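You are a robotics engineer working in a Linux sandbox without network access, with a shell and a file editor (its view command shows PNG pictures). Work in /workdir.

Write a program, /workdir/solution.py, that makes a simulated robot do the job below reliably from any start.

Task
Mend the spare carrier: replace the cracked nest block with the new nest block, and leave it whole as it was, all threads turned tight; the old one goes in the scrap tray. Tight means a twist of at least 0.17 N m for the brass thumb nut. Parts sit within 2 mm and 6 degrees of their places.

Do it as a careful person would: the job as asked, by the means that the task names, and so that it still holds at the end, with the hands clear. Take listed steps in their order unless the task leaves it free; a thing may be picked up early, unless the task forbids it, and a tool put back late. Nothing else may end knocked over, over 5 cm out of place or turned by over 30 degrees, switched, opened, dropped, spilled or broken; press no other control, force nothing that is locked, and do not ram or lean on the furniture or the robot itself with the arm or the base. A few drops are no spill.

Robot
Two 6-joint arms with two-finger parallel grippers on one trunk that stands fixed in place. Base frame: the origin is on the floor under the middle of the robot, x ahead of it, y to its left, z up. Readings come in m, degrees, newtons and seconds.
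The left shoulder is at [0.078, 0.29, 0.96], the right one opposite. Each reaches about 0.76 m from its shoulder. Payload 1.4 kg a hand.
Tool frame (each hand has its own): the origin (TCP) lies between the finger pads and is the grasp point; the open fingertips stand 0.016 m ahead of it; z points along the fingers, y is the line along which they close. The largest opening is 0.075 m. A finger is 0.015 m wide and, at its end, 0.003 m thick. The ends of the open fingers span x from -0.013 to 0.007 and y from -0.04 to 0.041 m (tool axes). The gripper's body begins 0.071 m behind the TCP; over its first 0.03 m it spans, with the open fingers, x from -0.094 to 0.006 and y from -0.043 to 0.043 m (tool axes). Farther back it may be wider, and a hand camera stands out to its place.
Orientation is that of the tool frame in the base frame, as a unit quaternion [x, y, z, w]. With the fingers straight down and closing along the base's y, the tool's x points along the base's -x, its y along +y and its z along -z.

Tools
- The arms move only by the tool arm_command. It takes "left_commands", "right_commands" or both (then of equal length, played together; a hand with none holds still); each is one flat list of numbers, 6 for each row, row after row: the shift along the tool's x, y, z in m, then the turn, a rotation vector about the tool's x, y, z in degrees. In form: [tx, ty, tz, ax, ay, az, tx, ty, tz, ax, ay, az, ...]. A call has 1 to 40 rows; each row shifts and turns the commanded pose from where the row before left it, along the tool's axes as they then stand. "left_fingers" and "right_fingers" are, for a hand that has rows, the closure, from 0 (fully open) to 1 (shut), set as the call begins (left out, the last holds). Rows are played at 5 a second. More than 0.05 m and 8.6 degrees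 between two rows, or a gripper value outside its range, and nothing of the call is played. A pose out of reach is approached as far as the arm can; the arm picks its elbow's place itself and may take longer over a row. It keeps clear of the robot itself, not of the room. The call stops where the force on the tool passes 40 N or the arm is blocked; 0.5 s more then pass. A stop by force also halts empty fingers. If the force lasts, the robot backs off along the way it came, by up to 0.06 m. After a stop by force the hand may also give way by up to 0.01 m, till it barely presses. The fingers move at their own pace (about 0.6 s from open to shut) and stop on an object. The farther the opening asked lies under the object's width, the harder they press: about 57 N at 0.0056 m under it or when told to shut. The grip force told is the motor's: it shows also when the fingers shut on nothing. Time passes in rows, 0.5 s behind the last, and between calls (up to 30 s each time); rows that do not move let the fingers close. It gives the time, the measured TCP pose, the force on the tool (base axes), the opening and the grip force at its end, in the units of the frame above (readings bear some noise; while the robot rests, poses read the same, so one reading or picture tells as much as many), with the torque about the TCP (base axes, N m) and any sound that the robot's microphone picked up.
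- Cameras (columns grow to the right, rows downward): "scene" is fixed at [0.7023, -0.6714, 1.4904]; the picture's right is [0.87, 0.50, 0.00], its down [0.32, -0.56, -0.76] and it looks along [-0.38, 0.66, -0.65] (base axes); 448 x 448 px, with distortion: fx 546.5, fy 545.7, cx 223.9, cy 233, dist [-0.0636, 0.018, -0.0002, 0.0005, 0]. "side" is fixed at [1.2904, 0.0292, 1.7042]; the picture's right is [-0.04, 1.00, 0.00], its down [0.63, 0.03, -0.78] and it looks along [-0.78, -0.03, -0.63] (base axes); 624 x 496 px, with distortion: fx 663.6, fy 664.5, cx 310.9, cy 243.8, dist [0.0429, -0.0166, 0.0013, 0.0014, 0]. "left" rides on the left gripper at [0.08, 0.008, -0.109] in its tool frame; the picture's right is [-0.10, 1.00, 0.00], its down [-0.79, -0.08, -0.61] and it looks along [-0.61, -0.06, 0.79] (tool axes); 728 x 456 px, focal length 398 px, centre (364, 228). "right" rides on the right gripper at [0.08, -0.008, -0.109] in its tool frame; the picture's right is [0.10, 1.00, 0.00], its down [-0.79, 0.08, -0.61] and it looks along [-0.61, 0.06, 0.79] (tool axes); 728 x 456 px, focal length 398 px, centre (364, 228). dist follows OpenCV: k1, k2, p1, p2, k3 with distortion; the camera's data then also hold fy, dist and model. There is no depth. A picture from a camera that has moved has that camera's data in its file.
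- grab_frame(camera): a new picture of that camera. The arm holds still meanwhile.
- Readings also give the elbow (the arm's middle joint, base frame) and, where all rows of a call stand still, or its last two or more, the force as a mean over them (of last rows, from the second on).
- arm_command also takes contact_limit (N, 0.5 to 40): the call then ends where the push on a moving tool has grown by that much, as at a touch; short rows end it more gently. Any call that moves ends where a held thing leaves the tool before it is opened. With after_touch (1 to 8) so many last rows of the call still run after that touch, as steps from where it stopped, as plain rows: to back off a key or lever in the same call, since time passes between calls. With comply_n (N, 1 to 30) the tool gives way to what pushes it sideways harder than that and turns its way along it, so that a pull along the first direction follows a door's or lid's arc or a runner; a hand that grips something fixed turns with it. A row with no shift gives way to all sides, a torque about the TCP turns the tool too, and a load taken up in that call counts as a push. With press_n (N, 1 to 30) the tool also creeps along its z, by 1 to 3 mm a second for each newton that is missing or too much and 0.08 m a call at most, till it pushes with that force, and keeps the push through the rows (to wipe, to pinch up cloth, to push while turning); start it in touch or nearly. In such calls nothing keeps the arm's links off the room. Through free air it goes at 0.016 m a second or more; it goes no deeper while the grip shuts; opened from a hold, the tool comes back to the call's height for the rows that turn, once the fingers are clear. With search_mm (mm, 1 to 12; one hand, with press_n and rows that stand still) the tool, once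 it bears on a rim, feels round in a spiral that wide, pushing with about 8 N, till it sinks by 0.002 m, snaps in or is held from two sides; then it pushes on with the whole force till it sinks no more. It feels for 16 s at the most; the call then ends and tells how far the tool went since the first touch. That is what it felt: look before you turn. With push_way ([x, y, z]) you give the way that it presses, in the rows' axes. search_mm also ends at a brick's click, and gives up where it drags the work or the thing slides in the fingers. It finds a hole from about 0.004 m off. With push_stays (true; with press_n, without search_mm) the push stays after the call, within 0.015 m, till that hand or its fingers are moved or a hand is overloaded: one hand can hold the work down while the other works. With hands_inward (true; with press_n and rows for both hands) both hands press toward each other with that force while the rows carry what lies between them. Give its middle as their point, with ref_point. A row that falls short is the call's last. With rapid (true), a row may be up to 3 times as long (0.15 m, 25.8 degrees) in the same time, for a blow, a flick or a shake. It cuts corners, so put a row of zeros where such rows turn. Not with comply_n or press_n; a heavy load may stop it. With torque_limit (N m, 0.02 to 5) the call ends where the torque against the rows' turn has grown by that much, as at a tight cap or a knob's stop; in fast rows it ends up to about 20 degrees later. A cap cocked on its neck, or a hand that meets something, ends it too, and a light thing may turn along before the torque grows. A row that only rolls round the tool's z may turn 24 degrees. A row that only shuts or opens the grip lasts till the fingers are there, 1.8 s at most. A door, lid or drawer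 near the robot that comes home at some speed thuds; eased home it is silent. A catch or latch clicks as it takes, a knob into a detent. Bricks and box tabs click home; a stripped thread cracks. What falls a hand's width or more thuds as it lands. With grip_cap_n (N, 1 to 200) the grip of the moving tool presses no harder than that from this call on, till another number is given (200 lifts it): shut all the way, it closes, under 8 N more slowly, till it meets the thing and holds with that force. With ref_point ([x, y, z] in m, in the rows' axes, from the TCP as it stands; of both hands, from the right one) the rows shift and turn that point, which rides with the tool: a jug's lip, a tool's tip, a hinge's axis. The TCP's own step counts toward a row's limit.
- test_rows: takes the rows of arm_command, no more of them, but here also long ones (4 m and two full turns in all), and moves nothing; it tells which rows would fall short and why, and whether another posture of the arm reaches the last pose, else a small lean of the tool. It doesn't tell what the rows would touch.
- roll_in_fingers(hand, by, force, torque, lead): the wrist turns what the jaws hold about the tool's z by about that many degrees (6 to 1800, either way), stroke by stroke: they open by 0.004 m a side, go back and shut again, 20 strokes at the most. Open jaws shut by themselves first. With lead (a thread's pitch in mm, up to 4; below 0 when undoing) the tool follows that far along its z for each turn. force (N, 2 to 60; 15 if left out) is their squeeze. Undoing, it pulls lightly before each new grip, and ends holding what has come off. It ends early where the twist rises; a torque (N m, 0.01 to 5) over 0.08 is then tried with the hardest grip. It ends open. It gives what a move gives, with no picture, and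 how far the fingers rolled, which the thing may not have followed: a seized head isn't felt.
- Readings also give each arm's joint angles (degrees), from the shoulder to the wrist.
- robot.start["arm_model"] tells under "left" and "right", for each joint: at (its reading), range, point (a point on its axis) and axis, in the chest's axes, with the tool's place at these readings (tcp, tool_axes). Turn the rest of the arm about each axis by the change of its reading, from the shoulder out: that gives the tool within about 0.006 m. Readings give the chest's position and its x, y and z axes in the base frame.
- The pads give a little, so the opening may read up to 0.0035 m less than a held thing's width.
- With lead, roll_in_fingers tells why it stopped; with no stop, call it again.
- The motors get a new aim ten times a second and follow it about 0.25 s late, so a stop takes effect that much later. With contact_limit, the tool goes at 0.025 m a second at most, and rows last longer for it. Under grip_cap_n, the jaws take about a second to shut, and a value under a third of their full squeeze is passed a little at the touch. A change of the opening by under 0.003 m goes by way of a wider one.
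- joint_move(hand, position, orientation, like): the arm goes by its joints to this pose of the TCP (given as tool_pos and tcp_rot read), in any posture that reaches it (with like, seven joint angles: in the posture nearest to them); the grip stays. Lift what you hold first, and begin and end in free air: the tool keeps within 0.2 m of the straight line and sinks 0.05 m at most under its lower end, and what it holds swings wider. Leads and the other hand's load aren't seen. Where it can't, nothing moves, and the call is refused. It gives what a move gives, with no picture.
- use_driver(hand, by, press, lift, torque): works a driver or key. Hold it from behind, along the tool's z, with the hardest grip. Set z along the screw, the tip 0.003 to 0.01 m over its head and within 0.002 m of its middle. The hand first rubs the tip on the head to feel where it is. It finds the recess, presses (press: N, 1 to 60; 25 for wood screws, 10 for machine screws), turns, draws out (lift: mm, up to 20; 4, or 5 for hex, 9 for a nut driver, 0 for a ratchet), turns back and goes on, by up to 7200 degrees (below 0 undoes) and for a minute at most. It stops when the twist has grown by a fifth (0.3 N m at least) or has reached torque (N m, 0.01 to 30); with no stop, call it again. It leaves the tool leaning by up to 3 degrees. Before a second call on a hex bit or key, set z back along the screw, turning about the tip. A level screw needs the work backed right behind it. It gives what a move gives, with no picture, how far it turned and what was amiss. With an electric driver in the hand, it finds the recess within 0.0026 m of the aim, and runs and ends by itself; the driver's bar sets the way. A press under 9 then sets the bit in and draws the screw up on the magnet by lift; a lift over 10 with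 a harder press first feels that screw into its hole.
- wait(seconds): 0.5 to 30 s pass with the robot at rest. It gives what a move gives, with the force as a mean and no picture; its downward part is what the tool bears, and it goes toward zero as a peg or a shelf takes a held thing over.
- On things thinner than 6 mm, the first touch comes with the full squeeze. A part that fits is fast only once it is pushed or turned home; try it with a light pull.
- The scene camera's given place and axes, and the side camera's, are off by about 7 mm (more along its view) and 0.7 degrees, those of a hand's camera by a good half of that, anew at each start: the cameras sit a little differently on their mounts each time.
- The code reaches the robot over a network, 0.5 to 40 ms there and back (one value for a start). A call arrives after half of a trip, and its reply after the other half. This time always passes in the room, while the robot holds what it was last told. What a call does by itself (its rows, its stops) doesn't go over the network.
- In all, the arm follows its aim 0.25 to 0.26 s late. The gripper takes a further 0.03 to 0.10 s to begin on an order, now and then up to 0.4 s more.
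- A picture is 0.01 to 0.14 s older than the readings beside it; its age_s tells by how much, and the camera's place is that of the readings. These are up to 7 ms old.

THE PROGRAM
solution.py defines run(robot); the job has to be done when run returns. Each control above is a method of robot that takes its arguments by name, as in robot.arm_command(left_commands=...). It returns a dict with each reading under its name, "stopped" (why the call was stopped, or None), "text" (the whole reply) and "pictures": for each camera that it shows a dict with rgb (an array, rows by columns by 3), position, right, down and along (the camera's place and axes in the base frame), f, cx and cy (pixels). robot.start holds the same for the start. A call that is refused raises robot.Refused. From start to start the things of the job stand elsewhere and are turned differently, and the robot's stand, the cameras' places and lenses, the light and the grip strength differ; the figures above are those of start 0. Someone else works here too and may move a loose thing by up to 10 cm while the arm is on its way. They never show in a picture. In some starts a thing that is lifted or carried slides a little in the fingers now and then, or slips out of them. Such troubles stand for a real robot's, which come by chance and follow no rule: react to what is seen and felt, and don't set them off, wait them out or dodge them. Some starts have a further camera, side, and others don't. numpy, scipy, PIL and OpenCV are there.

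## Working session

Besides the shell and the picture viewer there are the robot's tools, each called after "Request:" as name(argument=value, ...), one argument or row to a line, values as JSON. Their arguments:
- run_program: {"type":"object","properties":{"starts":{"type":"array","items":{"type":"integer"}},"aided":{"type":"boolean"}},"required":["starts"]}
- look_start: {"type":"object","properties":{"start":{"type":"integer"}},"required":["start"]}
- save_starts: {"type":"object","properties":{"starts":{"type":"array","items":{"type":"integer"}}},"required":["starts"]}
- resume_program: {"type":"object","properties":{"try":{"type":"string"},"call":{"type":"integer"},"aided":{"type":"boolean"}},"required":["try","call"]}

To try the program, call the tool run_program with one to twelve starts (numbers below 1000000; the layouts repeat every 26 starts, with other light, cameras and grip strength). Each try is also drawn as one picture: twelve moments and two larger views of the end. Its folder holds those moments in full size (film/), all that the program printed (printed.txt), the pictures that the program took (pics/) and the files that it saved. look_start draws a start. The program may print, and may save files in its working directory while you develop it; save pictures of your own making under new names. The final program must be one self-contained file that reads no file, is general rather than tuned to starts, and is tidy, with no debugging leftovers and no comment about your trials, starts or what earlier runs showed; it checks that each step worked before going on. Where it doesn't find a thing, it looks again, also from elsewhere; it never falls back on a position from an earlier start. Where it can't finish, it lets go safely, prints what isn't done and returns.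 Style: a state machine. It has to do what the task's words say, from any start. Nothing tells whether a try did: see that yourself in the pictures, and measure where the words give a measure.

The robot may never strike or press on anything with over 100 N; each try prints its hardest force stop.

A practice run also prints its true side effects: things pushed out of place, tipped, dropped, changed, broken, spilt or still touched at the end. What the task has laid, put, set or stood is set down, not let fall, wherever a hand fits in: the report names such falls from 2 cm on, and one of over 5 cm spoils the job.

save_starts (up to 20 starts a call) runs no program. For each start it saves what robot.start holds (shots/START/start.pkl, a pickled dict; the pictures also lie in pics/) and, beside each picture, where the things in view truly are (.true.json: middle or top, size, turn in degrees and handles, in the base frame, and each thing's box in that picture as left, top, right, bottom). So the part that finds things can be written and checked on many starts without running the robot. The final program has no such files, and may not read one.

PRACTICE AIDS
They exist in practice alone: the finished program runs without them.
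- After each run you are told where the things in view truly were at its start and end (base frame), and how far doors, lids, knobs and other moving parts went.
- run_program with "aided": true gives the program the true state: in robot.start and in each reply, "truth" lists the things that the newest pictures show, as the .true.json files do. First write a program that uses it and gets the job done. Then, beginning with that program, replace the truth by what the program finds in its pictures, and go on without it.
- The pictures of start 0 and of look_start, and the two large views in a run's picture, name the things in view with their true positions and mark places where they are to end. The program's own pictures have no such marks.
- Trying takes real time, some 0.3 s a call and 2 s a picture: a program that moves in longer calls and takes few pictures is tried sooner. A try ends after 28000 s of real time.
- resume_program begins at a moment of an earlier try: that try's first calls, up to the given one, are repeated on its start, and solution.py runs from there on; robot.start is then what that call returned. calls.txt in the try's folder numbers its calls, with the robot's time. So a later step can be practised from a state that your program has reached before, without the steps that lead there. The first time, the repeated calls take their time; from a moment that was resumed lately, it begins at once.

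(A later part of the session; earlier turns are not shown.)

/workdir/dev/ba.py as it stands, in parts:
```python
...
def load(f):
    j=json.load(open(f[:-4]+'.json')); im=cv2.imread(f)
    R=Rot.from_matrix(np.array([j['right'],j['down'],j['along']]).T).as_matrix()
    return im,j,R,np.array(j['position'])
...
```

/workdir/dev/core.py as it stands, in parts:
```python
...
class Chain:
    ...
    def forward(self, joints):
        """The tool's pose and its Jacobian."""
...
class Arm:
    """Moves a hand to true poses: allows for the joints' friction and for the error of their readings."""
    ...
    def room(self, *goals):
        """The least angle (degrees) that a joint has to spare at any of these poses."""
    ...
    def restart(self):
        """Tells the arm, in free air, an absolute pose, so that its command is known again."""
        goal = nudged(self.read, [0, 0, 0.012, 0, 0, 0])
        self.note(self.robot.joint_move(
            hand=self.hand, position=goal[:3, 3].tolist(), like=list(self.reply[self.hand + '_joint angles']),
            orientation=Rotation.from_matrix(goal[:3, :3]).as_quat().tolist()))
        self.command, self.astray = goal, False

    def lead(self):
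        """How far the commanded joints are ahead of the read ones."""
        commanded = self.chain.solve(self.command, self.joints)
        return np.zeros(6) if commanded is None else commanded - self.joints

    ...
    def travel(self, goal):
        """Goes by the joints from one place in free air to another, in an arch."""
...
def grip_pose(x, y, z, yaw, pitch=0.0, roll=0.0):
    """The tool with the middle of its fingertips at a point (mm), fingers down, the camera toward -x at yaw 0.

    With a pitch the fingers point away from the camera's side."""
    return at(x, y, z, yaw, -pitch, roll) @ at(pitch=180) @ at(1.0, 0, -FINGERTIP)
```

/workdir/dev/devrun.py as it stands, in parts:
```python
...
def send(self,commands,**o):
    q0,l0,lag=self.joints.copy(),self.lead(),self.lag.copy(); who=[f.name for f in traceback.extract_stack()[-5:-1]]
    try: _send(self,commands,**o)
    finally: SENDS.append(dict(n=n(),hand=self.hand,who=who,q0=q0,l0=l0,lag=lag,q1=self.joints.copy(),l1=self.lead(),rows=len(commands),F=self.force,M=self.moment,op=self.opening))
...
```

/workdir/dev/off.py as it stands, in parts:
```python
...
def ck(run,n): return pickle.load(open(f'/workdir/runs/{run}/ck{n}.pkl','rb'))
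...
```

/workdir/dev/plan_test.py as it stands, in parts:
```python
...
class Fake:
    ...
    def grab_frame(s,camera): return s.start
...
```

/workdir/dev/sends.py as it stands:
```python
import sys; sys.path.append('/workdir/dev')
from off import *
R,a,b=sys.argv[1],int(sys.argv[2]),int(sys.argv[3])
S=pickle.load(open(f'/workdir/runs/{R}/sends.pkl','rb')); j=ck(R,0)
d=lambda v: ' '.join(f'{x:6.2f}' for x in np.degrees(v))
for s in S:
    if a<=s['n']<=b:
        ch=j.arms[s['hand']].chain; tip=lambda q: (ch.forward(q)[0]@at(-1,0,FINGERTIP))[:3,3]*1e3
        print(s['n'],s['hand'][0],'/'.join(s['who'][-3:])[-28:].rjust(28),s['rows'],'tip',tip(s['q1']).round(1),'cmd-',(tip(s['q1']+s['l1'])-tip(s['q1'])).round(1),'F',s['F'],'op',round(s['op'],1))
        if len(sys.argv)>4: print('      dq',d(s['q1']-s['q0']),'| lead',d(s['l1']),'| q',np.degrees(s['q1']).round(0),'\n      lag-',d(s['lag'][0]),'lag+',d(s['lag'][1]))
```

```bash
cd /workdir; sed -n 340,394p dev/core.py; cat dev/dbg.py; cp dev/core.py dev/core_v1.py; cp dev/job.py dev/job_v1.py; nproc; cat runs/016_start2/printed.txt | grep -v '^$' | tail -80
```

```text
            dx, dy = cv2.Sobel(self.lab, -1, 1, 0) / 8, cv2.Sobel(self.lab, -1, 0, 1) / 8
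            angles = np.arange(8) * np.pi / 8
            across = np.array([np.linalg.norm(dx * np.cos(a) + dy * np.sin(a), axis=2) for a in angles], np.float32)
            clean = (across - 1.5 * np.roll(across, 4, axis=0) - 0.2).clip(0)
            round_kernel = cv2.getStructuringElement(cv2.MORPH_ELLIPSE, (2 * blur - 1,) * 2)
            maps = [cv2.GaussianBlur(cv2.dilate(e / (e + 1.5), round_kernel), (0, 0), 0.7 * blur) for e in clean]
            maps = np.array(maps)
            self.edge_maps[blur] = (maps - 0.6 * maps.mean(0) - 0.05) * self.free
        return self.edge_maps[blur]

    def search(self, shape, poses, reach=0.0, step=1.5, blur=2, others=(), keep=1):
        """The best matches among the poses, each also shifted by up to reach (mm) along its x and y."""
        line = np.arange(-int(reach / step), int(reach / step) + 1) * step * MM
        shifts = np.array([(x, y, 0) for x in line for y in line])
        maps, found = self.edges(blur), []
        sparse = np.arange(len(shape.points)) % (1 + len(shape.points) // 400) == 0
        for pose in poses:
            chosen = self.unhidden(shape, pose, others) & sparse
            normals = self.normals(shape, pose, chosen)[1]
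            channel = np.rint(np.arctan2(normals[:, 1], normals[:, 0]) * 8 / np.pi).astype(int) % 8
            local = inv(self.pose) @ pose
            points = apply(local, shape.points[chosen])[None] + (shifts @ local[:3, :3].T)[:, None]
            scores = maps[(channel, *self.cells(self.project(points.astype(np.float32))))].sum(1)
            found.append((scores.max(), pose @ frame(np.eye(3), shifts[scores.argmax()])))
        return [pose for _, pose in sorted(found, key=lambda item: -item[0])[:keep]]

    def nearest_edges(self, pixels, normals, brighter, radius):
        """How far along its normal each point's edge lies (pixels), and how distinct that edge is."""
        steps = np.arange(-radius - 1, radius + 1.01, 0.5)
        profile = 0
        for aside in (-1.5, 0, 1.5):
            grid = (pixels + aside * normals[:, ::-1] * (-1, 1))[:, None] + steps[:, None] * normals[:, None]
            profile = profile + cv2.remap(self.lab, grid.astype(np.float32), None, cv2.INTER_LINEAR) / 3
        change = profile[:, 2:] - profile[:, :-2]
        size = np.linalg.norm(change, axis=2) * (change[..., 0] * brighter[:, None] >= 0)
        before, middle, after, steps = size[:, :-2], size[:, 1:-1], size[:, 2:], steps[2:-2]
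        strength = middle / (middle + 4) * ((middle >= before) & (middle > after) & (middle > 1))
        best = np.arange(len(size)), (strength * np.exp(-0.5 * (steps / (0.8 * radius)) ** 2)).argmax(1)
        bend = np.minimum(before[best] - 2 * middle[best] + after[best], -1e-6)
        return steps[best[1]] + (0.25 * (before[best] - after[best]) / bend).clip(-0.25, 0.25), strength[best]

    def fit(self, shape, pose, sigma, radii=(6, 4, 3, 2, 2), others=(), prior=None):
        """Fits the outline to the picture's edges, held near the prior pose by sigma.

        Gives the pose, the share of the visible outline that lies on edges, and its number of points."""
        back = inv(pose if prior is None else prior)
        for radius in radii:
            chosen = self.unhidden(shape, pose, others)
            chosen &= self.free[self.cells(self.project(apply(inv(self.pose) @ pose, shape.points)))] > 0
            if chosen.sum() < 8:
                return pose, 0.0, 0
            pixels, normals, brighter = self.normals(shape, pose, chosen)
            offsets, weights = self.nearest_edges(pixels, normals, brighter, radius)
            targets, own = pixels + offsets[:, None] * normals, shape.points[chosen]
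            for turn in range(6):
import sys,pickle
sys.path.append('/workdir/dev')
import numpy as np, cv2
np.set_printoptions(suppress=True,linewidth=200,precision=2)
def draw(view,things,s=1.5,name=None):
    from core import apply,inv
    im=cv2.resize(view.rgb[...,::-1],None,fx=s,fy=s,interpolation=cv2.INTER_CUBIC)
    cols=[(0,255,0),(255,0,255),(0,0,255),(255,255,0),(255,128,0),(0,255,255),(255,255,255)]
    for i,(sh,P) in enumerate(things):
        ok=view.unhidden(sh,P,[t for j,t in enumerate(things) if j!=i]); px=view.project(apply(inv(view.pose)@P,sh.points)); ok&=view.free[view.cells(px)]>0
        for p in px[ok]: cv2.circle(im,tuple(np.round(((p+.5)*s-.5)*16).astype(int).tolist()),12,cols[i%7],-1,cv2.LINE_AA,4)
    if name: cv2.imwrite(name,im)
    return im
def mm(v): return (np.r_[v[:3]*1e3,np.degrees(v[3:])]).round(1)
import time,os
class Count:
    """counts the calls, logs them"""
    def __init__(s,robot,n=0): s.r=robot; s.n=n; s.start=robot.start; s.Refused=robot.Refused; s.t0=time.time()
    def __getattr__(s,name):
        f=getattr(s.r,name)
        def g(**k):
            s.n+=1; return f(**k)
        return g
    def __reduce__(s): return (int,(s.n,))
def checkpoint(w,tag):
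    v=getattr(w,'v',None); w.v=None
    pickle.dump(w,open(tag+'.pkl','wb')); w.v=v; print('CHECKPOINT',tag,'call',w.robot.n,'real',round(time.time()-w.robot.t0))
def restore(robot,path):
    w=pickle.load(open(path,'rb')); w.robot=Count(robot,w.robot)
    for a in w.arms.values(): a.robot=w.robot
    return w
2
   [399] see left C [522.9 110.4] -0.8 tip [ 0.5 52.  31.1] F [-8.8  2.4 -0.5] op 38.9
   [399] nut 1 rise 3.49
   [402] settle miss [-0.8  0.1 -0.8  0.1  0.2  0.2] F [ 2.2 -0.9 -2.2]
   [403] jaws 0 -> 22.9 tip [-0.1 52.7 35.8] F [ 3.8 -1.4 -0.5]
   [410] settle miss [ 0.3 -0.1  0.7  0.1  0.2 -0.3] F [ 7.  -2.  -0.2]
   [411] jaws 0 -> 23.3 tip [-0.7 52.3 30.3] F [-6.1  1.9  0. ]
   [415] settle miss [ 0.2 -0.4 -1.  -0.   0.1  0.1] F [ 3.3 -1.3  1.5]
   [416] jaws 0 -> 23.3 tip [-0.7 52.8 31.6] F [ 6.3 -2.6  3.2]
   [419] see left C [522.9 110.3] -0.9 tip [ 2.5 53.  33. ] F [-11.1   4.4  -1.4] op 39.2
   [419] nut 1 rise 2.03
   [421] settle miss [-1.5  0.4 -1.4 -0.   0.4  0.1] F [-1.8  0.7  0.3]
   [422] jaws 0 -> 22.9 tip [-0.5 52.3 33.9] F [-11.3   2.9   0.1]
   [426] settle miss [-1.5 -0.6  0.4 -0.1  0.2  0.1] F [-0.8 -0.3 -0.4]
   [427] jaws 0 -> 23.3 tip [-0.1 53.  29.3] F [-4.6  1.5  0.2]
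   [430] settle miss [-1.1 -0.3  1.5 -0.1  0.1  0.4] F [-11.2   3.2  -1.2]
   [431] jaws 0 -> 23.3 tip [-0.3 53.3 27.6] F [-9.5  1.1  0.2]
   [434] see left C [523.  110.3] -1.0 tip [ 4.2 51.6 36.4] F [-0.1  0.5  0.5] op 39.2
   [434] nut 1 rise 0.45
   [436] settle miss [-1.5 -0.2 -1.6  0.1  0.5 -0.2] F [ 1.7 -0.4  1.1]
   [437] jaws 0 -> 22.9 tip [-0.6 52.7 29.2] F [ 2.7 -0.7  2.6]
   [440] see left C [523.  110.4] -1.0 tip [ 1.  52.1 31.8] F [-2.2  1.2 -1.8] op 38.9
   [440] nut 1 rise -0.02
   [442] settle miss [ 0.4 -0.7  0.1  0.   0.   0.1] F [ 1.5 -1.1  1.7]
   [443] roll 19 hold False Mz 0.060 F [-10.6   3.7  -1.4]
   [444] roll 8 hold False Mz 0.090 F [-1.6  2.2  1.1]
   [445] roll -4 hold False Mz 0.080 F [-3.9  1.   0.1]
   [446] roll -15 hold False Mz 0.050 F [-9.6  3.7 -1.5]
   [447] roll -26 hold False Mz 0.070 F [-4.5  1.2 -1.4]
   [448] roll -38 hold False Mz 0.080 F [-5.6  2.5 -0.8]
   [449] roll -49 hold False Mz 0.050 F [-8.3  1.9 -0.7]
   [450] roll -60 hold False Mz 0.030 F [-4.2  2.2  0.7]
   [453] settle miss [-0.3  1.6 -1.5  0.2  0.1  0.4] F [-7.4  2.7 -1.8]
   [454] jaws 0 -> 22.9 tip [-1.9 52.3 30. ] F [ 3.5 -1.   0.5]
   [455] roll 19 hold True Mz 0.090 F [10.9 -3.1  2.7]
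   [456] roll 8 hold True Mz 0.070 F [11.  -2.5  1.7]
   [457] roll -4 hold True Mz 0.090 F [-3.8  0.5  0.9]
   [458] roll -15 hold True Mz 0.100 F [-13.8   3.7  -0.6]
   [459] roll -26 hold True Mz 0.060 F [ 1.5 -0.5  2.7]
   [460] roll -38 hold True Mz 0.050 F [ 3.7 -1.3  3.2]
   [461] roll -49 hold True Mz 0.090 F [ 4.8 -1.9  4.6]
   [462] roll -60 hold True Mz 0.080 F [ 6.  -1.1  4.7]
   [468] settle miss [ 0.5 -0.2  2.8 -0.1 -0.   0.3] F [-7.2  2.3 -2.8]
   [469] jaws 0 -> 23.3 tip [-1.2 54.  25.9] F [-3.   1.3  0.5]
   [470] roll 19 hold True Mz 0.060 F [-12.3   3.2   0.7]
   [471] roll 8 hold True Mz 0.080 F [-6.7  1.9  0.2]
   [472] roll -4 hold True Mz 0.140 F [-4.8  1.5 -1.1]
   [473] roll -15 hold True Mz 0.100 F [-9.9  2.6 -3.2]
   [474] roll -26 hold True Mz 0.130 F [ 1.   0.1 -1.9]
   [475] roll -38 hold True Mz 0.230 F [-1.6  1.  -3.3]
   [476] roll -49 hold True Mz 0.160 F [-3.6  1.4 -4.1]
   [477] roll -60 hold True Mz 0.290 F [-1.9  0.2 -2.9]
   [482] settle miss [ 1.2 -0.   1.5  0.1  0.1  0.1] F [ 9.1 -2.   1.6]
   [483] jaws 0 -> 22.6 tip [-3.8 51.7 26.4] F [-1.   1.   0.2]
   [484] roll 19 hold True Mz 0.380 F [-12.7   2.4  -0.1]
   [486] see left C [522.9 110.5] -1.1 tip [ 2.  50.3 27.7] F [-8.6  2.6 -1.3] op 38.9
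   [486] nut 1 rise -0.20
== swing_in end -1 yellow call 487 clock 608 real 1279
   [491] see right C [514.2 102.4] -1.5 tip [-32.1 -47.2  44.5] F [-7.4 -6.8 -1.9] op 32.9
   [491] strap -1 [88.4  0.5]
   [491] nut -1 rise 5.22
   [492] settle miss [ 0.3  0.6  1.5  0.4 -0.6 -0.1] F [ 7.6  8.4 -0.1]
   [493] see right C [514.  102.3] -1.4 tip [-29.9 -53.5  19. ] F [ 7.6  8.4 -0.1] op 32.9
   [498] settle miss [-1.8 -2.6 -3.  -0.9  0.  -0.1] F [-3.2 -2.4  0.6]
   [499] jaws 0 -> 19.2 tip [-18.6 -49.9  14.3] F [-4.6 -3.9  1.6]
   [501] see right C [512.7 103.5] -1.0 tip [-19.2 -51.5  22.1] F [ 2.8  0.5 -5.5] op 19.2
   [503] see right C [512.6 103.6] -1.0 tip [-19.2 -51.5  24.3] F [ 2.1 -1.2 -5.5] op 19.2
swing_in: the strap does not rise to the nut
== swing_in end -1 yellow call 505 clock 629 real 1320
   [508] see right C [512.8 104. ] -1.1 tip [-20.4 -52.   57.2] F [-1.9 -3.4  1. ] op 32.9
   [508] strap -1 [92.4 -0.3]
   [508] nut -1 rise 5.23
   [509] settle miss [ 1.  -0.6  0.4  0.2 -0.1 -0.4] F [ 0.5 -0.2  2.7]
   [510] see right C [512.6 103.8] -1.1 tip [-29.5 -50.4  21.7] F [ 0.5 -0.2  2.7] op 32.9
   [515] settle miss [-0.5 -1.4 -0.8 -0.6  0.2  0.1] F [-5.2 -4.7  0.4]
   [516] jaws 0 -> 19.2 tip [-21.2 -52.5  10.7] F [1.3 1.6 3. ]
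   [518] see right C [513.6 103. ] -1.2 tip [-25.3 -51.   19.9] F [-0.5  0.3 -4.1] op 19.2
   [520] see right C [513.8 102.6] -1.1 tip [-24.9 -51.   22.8] F [-0.8  1.2 -4.9] op 19.2
swing_in: the strap does not rise to the nut
Not done: clamp it and tighten the nuts.
== end call 523 clock 647 real 1359
```

```bash
cd /workdir; cat > dev/lagfit.py <<'E'
import sys; sys.path.append('/workdir/dev')
from off import *
for R in sys.argv[1:]:
    S=pickle.load(open(f'/workdir/runs/{R}/sends.pkl','rb')); j=ck(R,0)
    for hand in ('left','right'):
        ch=j.arms[hand].chain
        print(R,hand)
        for i in range(6):
            out=''
            for sg in (-1,1):
                X=[];Y=[]
                for s in S:
                    if s['hand']!=hand or 'jaws' in s['who']: continue
                    if not('settle' in s['who']): continue
                    if s['op']<26: continue
                    dq=np.degrees(s['q1']-s['q0'])[i]
                    if dq*sg>[.06,.1,.08,.08,.08,.1][i] and np.degrees(s['l1'][i])*sg>-0.3:
                        p=ch.forward(s['q1'])[0][:3,3]; X.append(np.linalg.norm(p[:2]-ch.points[0,:2])); Y.append(np.degrees(s['l1'][i]))
                X=np.array(X);Y=np.array(Y)
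                if len(X)>3:
                    out+=f' | {sg:+d} n={len(X):3d} med {np.median(Y):5.2f} iqr {np.percentile(Y,25):5.2f} {np.percentile(Y,75):5.2f} reach {X.min():.2f}-{X.max():.2f} slope {np.polyfit(X,Y,1)[0]:5.1f}'
            print('  j',i,out)
E
python3 dev/lagfit.py 016_start2 016_start3 016_start16; python3 dev/sends.py 016_start2 488 520 v
```

```text
016_start2 left
  j 0  | -1 n= 25 med -0.24 iqr -0.34 -0.10 reach 0.45-0.52 slope  -0.1 | +1 n= 31 med  0.14 iqr  0.08  0.28 reach 0.45-0.52 slope  -2.7
  j 1  | -1 n= 39 med -2.12 iqr -2.75 -0.83 reach 0.45-0.52 slope  -0.5 | +1 n= 17 med  0.27 iqr -0.03  0.43 reach 0.47-0.52 slope   2.0
  j 2  | -1 n= 47 med -0.60 iqr -0.94 -0.08 reach 0.45-0.52 slope  -6.5 | +1 n= 43 med  0.98 iqr  0.55  1.59 reach 0.45-0.52 slope -10.6
  j 3  | -1 n= 33 med -0.54 iqr -0.97 -0.31 reach 0.45-0.52 slope  -0.3 | +1 n= 69 med  0.65 iqr  0.24  0.87 reach 0.45-0.52 slope   1.9
  j 4  | -1 n= 54 med -0.51 iqr -0.66 -0.31 reach 0.45-0.52 slope  -0.7 | +1 n= 29 med  0.53 iqr  0.24  0.76 reach 0.45-0.52 slope  -2.0
  j 5  | -1 n= 37 med -0.63 iqr -0.75 -0.51 reach 0.45-0.52 slope   0.2 | +1 n= 14 med  0.71 iqr  0.64  0.76 reach 0.47-0.48 slope -24.5
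016_start2 right
  j 0 
  j 1 
  j 2  | -1 n=  7 med -0.70 iqr -0.88 -0.25 reach 0.56-0.56 slope 167.3
  j 3  | -1 n=  5 med -0.61 iqr -0.82 -0.31 reach 0.56-0.56 slope   8.9
  j 4  | -1 n=  7 med -0.92 iqr -1.05 -0.85 reach 0.56-0.56 slope  69.2
  j 5 
016_start3 left
  j 0  | -1 n= 13 med -0.26 iqr -0.35 -0.10 reach 0.35-0.57 slope  -0.9 | +1 n=  9 med  0.08 iqr  0.06  0.33 reach 0.36-0.57 slope  -1.1
  j 1  | -1 n=  9 med -0.75 iqr -0.81 -0.70 reach 0.52-0.57 slope  10.6
  j 2  | -1 n= 19 med -0.70 iqr -0.97 -0.33 reach 0.36-0.57 slope  -0.0 | +1 n= 17 med  0.61 iqr  0.06  1.08 reach 0.36-0.57 slope   0.5
  j 3  | -1 n= 20 med -0.79 iqr -1.34 -0.54 reach 0.36-0.57 slope  -0.3 | +1 n= 19 med  0.49 iqr  0.11  0.70 reach 0.35-0.57 slope  -3.1
  j 4  | -1 n= 17 med -0.72 iqr -0.80 -0.66 reach 0.35-0.57 slope  -0.2 | +1 n= 18 med  0.85 iqr  0.44  1.05 reach 0.36-0.57 slope   2.3
  j 5  | -1 n=  7 med -0.09 iqr -0.28 -0.02 reach 0.36-0.57 slope  -0.6 | +1 n=  4 med -0.02 iqr -0.20  0.16 reach 0.50-0.57 slope  -6.4
016_start3 right
  j 0  | -1 n= 66 med -0.45 iqr -0.66 -0.30 reach 0.40-0.48 slope  -1.5 | +1 n= 43 med  0.19 iqr -0.14  0.28 reach 0.42-0.49 slope   0.4
  j 1  | -1 n= 12 med -1.33 iqr -2.11 -0.47 reach 0.42-0.48 slope -18.2 | +1 n= 40 med  0.54 iqr  0.22  1.05 reach 0.41-0.48 slope -14.7
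  j 2  | -1 n= 78 med -2.00 iqr -2.45 -1.37 reach 0.40-0.48 slope   3.8 | +1 n= 28 med  0.96 iqr  0.52  1.42 reach 0.39-0.48 slope   0.1
  j 3  | -1 n= 60 med -0.63 iqr -0.95 -0.27 reach 0.40-0.48 slope  16.4 | +1 n= 80 med  0.56 iqr  0.25  0.89 reach 0.42-0.49 slope  -3.5
  j 4  | -1 n= 74 med -1.38 iqr -1.49 -1.14 reach 0.41-0.48 slope   5.5 | +1 n= 21 med  0.61 iqr  0.22  0.82 reach 0.40-0.48 slope  -0.2
  j 5  | -1 n= 59 med -2.50 iqr -2.64 -2.34 reach 0.41-0.48 slope  -5.5 | +1 n= 26 med  0.61 iqr  0.52  0.68 reach 0.43-0.49 slope   0.8
016_start16 left
  j 0  | -1 n= 38 med -0.21 iqr -0.27 -0.09 reach 0.39-0.50 slope   2.1 | +1 n= 32 med  0.20 iqr  0.09  0.29 reach 0.39-0.50 slope  -0.0
  j 1  | -1 n= 16 med -2.25 iqr -2.41 -1.96 reach 0.39-0.50 slope  -8.3 | +1 n= 22 med  0.39 iqr  0.26  0.57 reach 0.39-0.49 slope  -1.7
  j 2  | -1 n= 37 med -0.61 iqr -0.89 -0.07 reach 0.40-0.50 slope   6.4 | +1 n= 35 med  0.69 iqr  0.37  1.01 reach 0.39-0.50 slope   2.8
  j 3  | -1 n= 43 med -0.72 iqr -1.03 -0.26 reach 0.39-0.50 slope   0.8 | +1 n= 46 med  0.41 iqr  0.07  0.58 reach 0.40-0.50 slope  -4.7
  j 4  | -1 n= 29 med -0.63 iqr -0.80 -0.40 reach 0.39-0.50 slope   3.2 | +1 n= 49 med  0.82 iqr  0.67  0.91 reach 0.40-0.50 slope  -6.4
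  j 5  | -1 n= 29 med -0.37 iqr -0.59 -0.01 reach 0.40-0.49 slope  -5.3 | +1 n= 35 med  0.55 iqr  0.21  0.62 reach 0.39-0.50 slope  -1.3
016_start16 right
  j 0  | +1 n=  4 med  0.15 iqr  0.04  0.19 reach 0.48-0.54 slope   3.0
  j 1 
  j 2  | -1 n=  7 med -1.16 iqr -1.33 -0.84 reach 0.48-0.54 slope   8.3 | +1 n=  4 med  0.38 iqr  0.13  0.69 reach 0.54-0.54 slope 130.9
  j 3  | -1 n=  7 med -0.63 iqr -1.12 -0.57 reach 0.48-0.55 slope   9.8 | +1 n=  4 med  0.54 iqr  0.21  0.82 reach 0.54-0.54 slope -240.3
  j 4  | +1 n=  9 med  0.85 iqr  0.20  1.00 reach 0.48-0.55 slope -10.1
  j 5  | +1 n=  4 med  0.10 iqr  0.06  0.28 reach 0.48-0.54 slope  -3.0
488 l           park/travel/follow 11 tip [ 246.3  463.4 1008.4] cmd- [-5.2 -4.4  2.8] F [5.3 2.4 2.8] op 38.9
      dq -55.69 -50.03  45.50  10.79  -5.05 -42.11 | lead  -0.28  -1.13   0.57   0.88  -0.74  -1.51 | q [-40.   4.  91.  84.  90. -10.] 
      lag-  -0.29  -3.25  -0.35  -1.10  -0.62  -0.50 lag+   0.19   0.81   0.63   0.71   0.52   0.78
489 r                 swing/g/jaws 1 tip [ 257.8 -466.8 1006. ] cmd- [ 0.3 -0.2 -0.7] F [-1.6  1.1 -0.4] op 32.9
      dq  -0.19  -1.00   0.74   0.65  -0.87  -1.01 | lead  -0.18   0.04   0.12  -0.16  -0.39  -0.48 | q [-41.   4.  91.  82.  87.  -7.] 
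      lag-  -0.30  -1.50  -0.56  -0.59  -0.82  -0.50 lag+   0.46   1.50   0.60   0.32   0.83   0.54
490 r          swing/travel/follow 15 tip [483.7  69.  873.1] cmd- [12.1 -2.4 -0.7] F [-7.4 -6.8 -1.9] op 32.9
      dq  86.07  43.55 -27.98 -41.78  24.61  47.92 | lead  -0.60   0.67  -0.26  -1.78   1.57   0.98 | q [ 45.  48.  63.  40. 112.  41.] 
      lag-  -0.30  -1.50  -0.56  -0.59  -0.82  -0.50 lag+   0.46   1.50   0.60   0.32   0.83   0.54
492 r        take_heel/move/follow 3 tip [486.9  62.8 849.5] cmd- [ 5.3 -1.8 13.8] F [ 7.6  8.4 -0.1] op 32.9
      dq  -0.46  -0.23   6.27  -6.76   0.94   1.43 | lead  -0.22  -2.02   1.44  -1.56   1.04   0.62 | q [ 45.  47.  69.  34. 113.  42.] 
      lag-  -0.30  -1.50  -0.56  -0.59  -0.82  -0.50 lag+   0.46   1.50   0.60   0.32   0.83   0.54
494 r        take_heel/move/follow 4 tip [492.5  57.6 835.4] cmd- [ 7.6  2.3 -4.4] F [-7.9 -7.7  0.5] op 32.9
      dq  -0.72   1.49   0.51  -1.69   0.10  -0.56 | lead  -0.23   1.40  -1.09  -1.25   0.33  -0.58 | q [ 44.  49.  69.  32. 113.  42.] 
      lag-  -0.30  -1.50  -0.56  -0.59  -0.82  -0.50 lag+   0.46   1.50   0.60   0.32   0.83   0.54
495 r           take_heel/g/settle 1 tip [493.6  59.5 837.2] cmd- [4.7 7.9 1.3] F [-7.1 -7.9 -1.3] op 32.9
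      dq   0.01  -0.06  -0.15  -0.28  -0.14   0.07 | lead  -0.08   0.81  -1.36  -0.82  -1.08  -0.29 | q [ 44.  49.  69.  32. 113.  42.] 
      lag-  -0.30  -1.50  -0.56  -0.59  -0.82  -0.50 lag+   0.46   1.50   0.60   0.32   0.83   0.54
496 r           take_heel/g/settle 1 tip [493.9  59.8 839.2] cmd- [5.3 9.  0.9] F [-6.  -4.4 -0.6] op 32.9
      dq   0.00  -0.02  -0.43   0.45   0.00   0.00 | lead  -0.07   0.77  -1.05  -1.49  -1.18  -0.23 | q [ 44.  49.  69.  32. 113.  42.] 
      lag-  -0.30  -1.50  -0.79  -0.71  -0.95  -0.50 lag+   0.46   1.50   0.60   0.32   0.83   0.54
497 r           take_heel/g/settle 1 tip [493.8  61.2 840.4] cmd- [6.3 9.1 0.9] F [-8.6 -8.3 -2.4] op 32.9
      dq   0.02   0.07  -0.42   0.31  -0.28  -0.03 | lead  -0.09   0.68  -0.71  -2.08  -1.01  -0.19 | q [ 44.  49.  68.  33. 113.  42.] 
      lag-  -0.30  -1.50  -0.92  -0.94  -1.06  -0.50 lag+   0.46   1.50   0.60   0.32   0.83   0.54
498 r           take_heel/g/settle 1 tip [498.5  66.2 845.4] cmd- [ 1.3  1.4 -5.7] F [-3.2 -2.4  0.6] op 32.9
      dq  -0.10  -0.10  -0.37  -1.15  -0.44  -0.07 | lead   0.03   0.78  -0.03  -0.85   0.04  -0.13 | q [ 44.  49.  68.  31. 112.  42.] 
      lag-  -0.30  -1.50  -0.82  -1.10  -1.04  -0.50 lag+   0.46   1.50   0.60   0.32   0.83   0.54
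499 r             take_heel/g/jaws 1 tip [498.4  66.1 845.3] cmd- [ 1.4  1.6 -5.6] F [-4.6 -3.9  1.6] op 19.2
      dq   0.03   0.05  -0.09   0.12   0.10   0.02 | lead   0.00   0.73   0.05  -0.97  -0.06  -0.14 | q [ 44.  49.  68.  31. 112.  42.] 
      lag-  -0.30  -1.50  -0.82  -0.98  -1.04  -0.50 lag+   0.46   1.50   0.60   0.32   0.83   0.54
500 r        lift_heel/move/follow 5 tip [495.5  66.6 853.5] cmd- [ 3.2  1.1 26.7] F [ 2.8  0.5 -5.5] op 19.2
      dq   0.29  -0.33  -1.56   2.53   0.16   0.01 | lead   0.26  -2.31  -0.94   1.14   1.23  -0.50 | q [ 44.  49.  66.  34. 112.  42.] 
      lag-  -0.30  -1.50  -0.82  -0.98  -1.04  -0.50 lag+   0.46   1.50   0.60   0.32   0.83   0.54
502 r        lift_heel/move/follow 3 tip [495.4  66.9 855.7] cmd- [ 0.9  3.  28.1] F [ 2.1 -1.2 -5.5] op 19.2
      dq   0.06   0.01  -0.55   0.64   0.11   0.05 | lead   0.53  -2.67  -0.57   0.94   1.12  -0.63 | q [ 44.  49.  66.  35. 113.  42.] 
      lag-  -0.30  -1.50  -0.82  -0.98  -1.04  -0.50 lag+   0.46   1.50   0.60   0.32   0.83   0.54
504 r                let_go/g/jaws 1 tip [495.9  68.2 868.4] cmd- [ 0.4  1.6 15.4] F [ 2.3  3.1 -2.7] op 34.0
      dq   0.11  -1.39   0.07   0.18   0.10  -0.16 | lead   0.43  -1.27  -0.64   0.76   1.01  -0.47 | q [ 45.  47.  66.  35. 113.  42.] 
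      lag-  -0.30  -1.50  -0.82  -0.98  -1.04  -0.50 lag+   0.46   1.50   0.60   0.32   0.83   0.54
505 r         back_off/move/follow 3 tip [495.8  68.  892.4] cmd- [ 1.2  3.4 20.3] F [ 0.6 -0.6 -3.2] op 34.0
      dq   0.02  -1.12  -3.42   4.31   0.10   0.06 | lead   0.41  -1.30  -1.46   0.99   0.73  -0.53 | q [ 45.  46.  63.  39. 113.  42.] 
      lag-  -0.30  -1.50  -0.82  -0.98  -1.04  -0.50 lag+   0.46   1.50   0.60   0.32   0.83   0.54
506 r                 swing/g/jaws 1 tip [495.1  67.7 893.2] cmd- [ 2.   3.7 19.5] F [-0.8 -1.  -3.3] op 32.9
      dq   0.00   0.01  -0.31   0.50  -0.12  -0.16 | lead   0.41  -1.32  -1.15   0.49   0.85  -0.38 | q [ 45.  46.  62.  40. 113.  41.] 
      lag-  -0.30  -1.50  -0.82  -0.98  -1.04  -0.50 lag+   0.46   1.50   0.60   0.32   0.83   0.54
507 r          swing/travel/follow 3 tip [493.2  66.  886.1] cmd- [ -0.2   0.7 -12.9] F [-1.9 -3.4  1. ] op 32.9
      dq   0.07   0.06   1.30  -0.80   0.24   0.24 | lead   0.32   1.44   0.18  -0.77   0.87   0.23 | q [ 45.  46.  64.  39. 113.  42.] 
      lag-  -0.30  -1.50  -0.82  -0.98  -1.04  -0.50 lag+   0.46   1.50   0.60   0.32   0.83   0.54
509 r        take_heel/move/follow 4 tip [484.2  68.4 849.5] cmd- [ -1.7  -0.4 -15. ] F [ 0.5 -0.2  2.7] op 32.9
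      dq   1.27   2.56   3.15  -2.83   2.17   4.82 | lead   0.35   1.50   0.53  -0.95   0.92   0.88 | q [ 46.  49.  67.  36. 115.  47.] 
      lag-  -0.30  -1.50  -0.82  -0.98  -1.04  -0.50 lag+   0.46   1.50   0.60   0.32   0.83   0.54
511 r        take_heel/move/follow 4 tip [494.8  67.5 840.3] cmd- [ 4.4  0.5 -9.6] F [-5.7 -4.1  1.2] op 32.9
      dq  -0.77   1.87  -0.96  -1.60   0.18  -0.00 | lead  -0.32   1.74  -1.03  -0.64  -0.22  -0.62 | q [ 45.  51.  66.  34. 115.  47.] 
      lag-  -0.30  -1.50  -0.82  -0.98  -1.04  -0.50 lag+   0.46   1.50   0.60   0.32   0.83   0.54
512 r           take_heel/g/settle 1 tip [494.5  68.4 840.4] cmd- [ -2.9   0.5 -11.7] F [0.6 0.5 1.8] op 32.9
      dq   0.03   0.06  -0.16   0.09  -0.17  -0.04 | lead  -0.10   0.69   1.06  -1.20  -1.14  -0.18 | q [ 45.  51.  66.  34. 115.  47.] 
      lag-  -0.30  -1.50  -0.82  -0.98  -1.04  -0.50 lag+   0.46   1.50   0.60   0.32   0.83   0.54
513 r           take_heel/g/settle 1 tip [494.2  69.5 839.4] cmd- [ -3.1  -4.  -12.1] F [2.8 4.3 2.4] op 32.9
      dq  -0.07   0.01   0.17  -0.32  -0.52   0.03 | lead  -0.32   0.68   0.92  -0.31  -0.86  -0.22 | q [ 45.  51.  66.  34. 115.  47.] 
      lag-  -0.30  -1.50  -0.82  -1.09  -1.09  -0.50 lag+   0.46   1.50   0.83   0.32   0.83   0.54
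514 r           take_heel/g/settle 1 tip [494.   69.3 839.4] cmd- [-1.6 -7.7 -8.9] F [-2.2 -1.7  1.5] op 32.9
      dq   0.06  -0.08   0.17  -0.10   0.15  -0.11 | lead  -0.13   0.76   0.16   0.86   0.96  -0.11 | q [ 45.  51.  66.  34. 115.  46.] 
      lag-  -0.31  -1.50  -0.82  -1.09  -0.98  -0.50 lag+   0.46   1.50   0.88   0.32   0.83   0.54
515 r           take_heel/g/settle 1 tip [494.1  69.  839.4] cmd- [-1.5 -7.9 -9.4] F [-5.2 -4.7  0.4] op 32.9
      dq  -0.06   0.05  -0.14   0.17  -0.08   0.10 | lead  -0.34   0.70   0.30   0.74   0.34  -0.21 | q [ 45.  51.  66.  34. 115.  47.] 
      lag-  -0.31  -1.50  -0.82  -1.09  -0.98  -0.50 lag+   0.46   1.50   0.88   0.55   0.90   0.54
516 r             take_heel/g/jaws 1 tip [492.7  66.2 838.6] cmd- [-0.  -5.1 -8.5] F [1.3 1.6 3. ] op 19.2
      dq   0.00  -0.02   0.02   0.69   0.31   0.07 | lead  -0.34   0.72   0.27   0.05   0.03  -0.28 | q [ 45.  51.  66.  35. 115.  47.] 
      lag-  -0.33  -1.50  -0.82  -1.09  -0.98  -0.50 lag+   0.46   1.50   0.88   0.65   0.90   0.54
517 r        lift_heel/move/follow 5 tip [491.4  65.2 850.4] cmd- [ 5.8  3.1 25.6] F [-0.5  0.3 -4.1] op 19.2
      dq  -0.07  -0.26  -2.61   3.64  -0.31  -0.30 | lead  -0.18  -2.10  -1.05   0.44  -0.03  -0.54 | q [ 45.  50.  63.  39. 115.  46.] 
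      lag-  -0.33  -1.50  -0.82  -1.09  -0.98  -0.50 lag+   0.46   1.50   0.88   0.65   0.90   0.54
519 r        lift_heel/move/follow 4 tip [492.4  64.4 853.3] cmd- [ 9.6 -1.7 29.1] F [-0.8  1.2 -4.9] op 19.2
      dq  -0.08  -0.10  -0.46   0.49   0.09  -0.24 | lead  -0.57  -2.40  -1.10   0.54   0.65  -0.63 | q [ 45.  50.  63.  39. 115.  46.] 
      lag-  -0.33  -1.50  -0.82  -1.09  -0.98  -0.50 lag+   0.46   1.50   0.88   0.65   0.90   0.54
```

```bash
cd /workdir; cat > solution.py <<'E'
import sys; sys.path.append('/workdir/dev')
from job import *
import pickle
def run(robot):
    out=[]
    arms={h:Arm(robot,h) for h in ('left','right')}
    r=robot.grab_frame(camera='left'); print(list(r.keys())); print(r['text'])
    for h,a in arms.items():
        s=1 if h=='left' else -1
        a.restart(); print(a.reply['text']); print('lead',np.degrees(a.lead()).round(2))
        a.travel(grip_pose(250,470*s,1000,30*s))
    for h,a in arms.items():
        s=1 if h=='left' else -1
        for k,(x,y,yaw,p) in enumerate([(370,150,0,10),(370,0,-60,10),(450,50,40,10),(520,100,-40,15),(500,-60,-30,33),(400,-60,-70,33)]):
            g=grip_pose(x,y*s,930,yaw*s,p)
            if a.room(g)<8: print('skip',k); continue
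            a.travel(g)
            q0=a.joints.copy(); qc=q0+a.lead()
            out.append((h,k,'travel',q0,qc,a.reply['clock']))
            def go(d,tag,rest=0):
                c=a.chain.forward(q0+np.radians(d))[0]
                a.send([c]*(1+rest)); out.append((h,k,tag,a.joints.copy(),q0+np.radians(d),a.reply['clock']))
            a.send([a.command]); out.append((h,k,'rest',a.joints.copy(),qc,a.reply['clock']))
            S=np.array([1,1,1,1,1,1.]) if k%2 else np.array([1,1,-1,1,-1,1.])
            M=np.array([1.5,3,2,2,2,2])*S
            go(-M,'big'); go(-M,'rest'); go(-M*1.1,'small'); go(-M*1.2,'small')
            for f in (-.8,-.5,-.2,0.1,.4): go(M*f,'rev')
            go(M*.4,'rest'); go(M*.8,'big'); go(M*.8,'rest')
            for f in (.4,.1,-.2,-.5,-.8): go(M*f,'rev')
        a.travel(grip_pose(250,470*s,1000,30*s))
    pickle.dump((out,arms['left'].chain,arms['right'].chain),open('lag.pkl','wb'))
E
```

```text
(no output)
```

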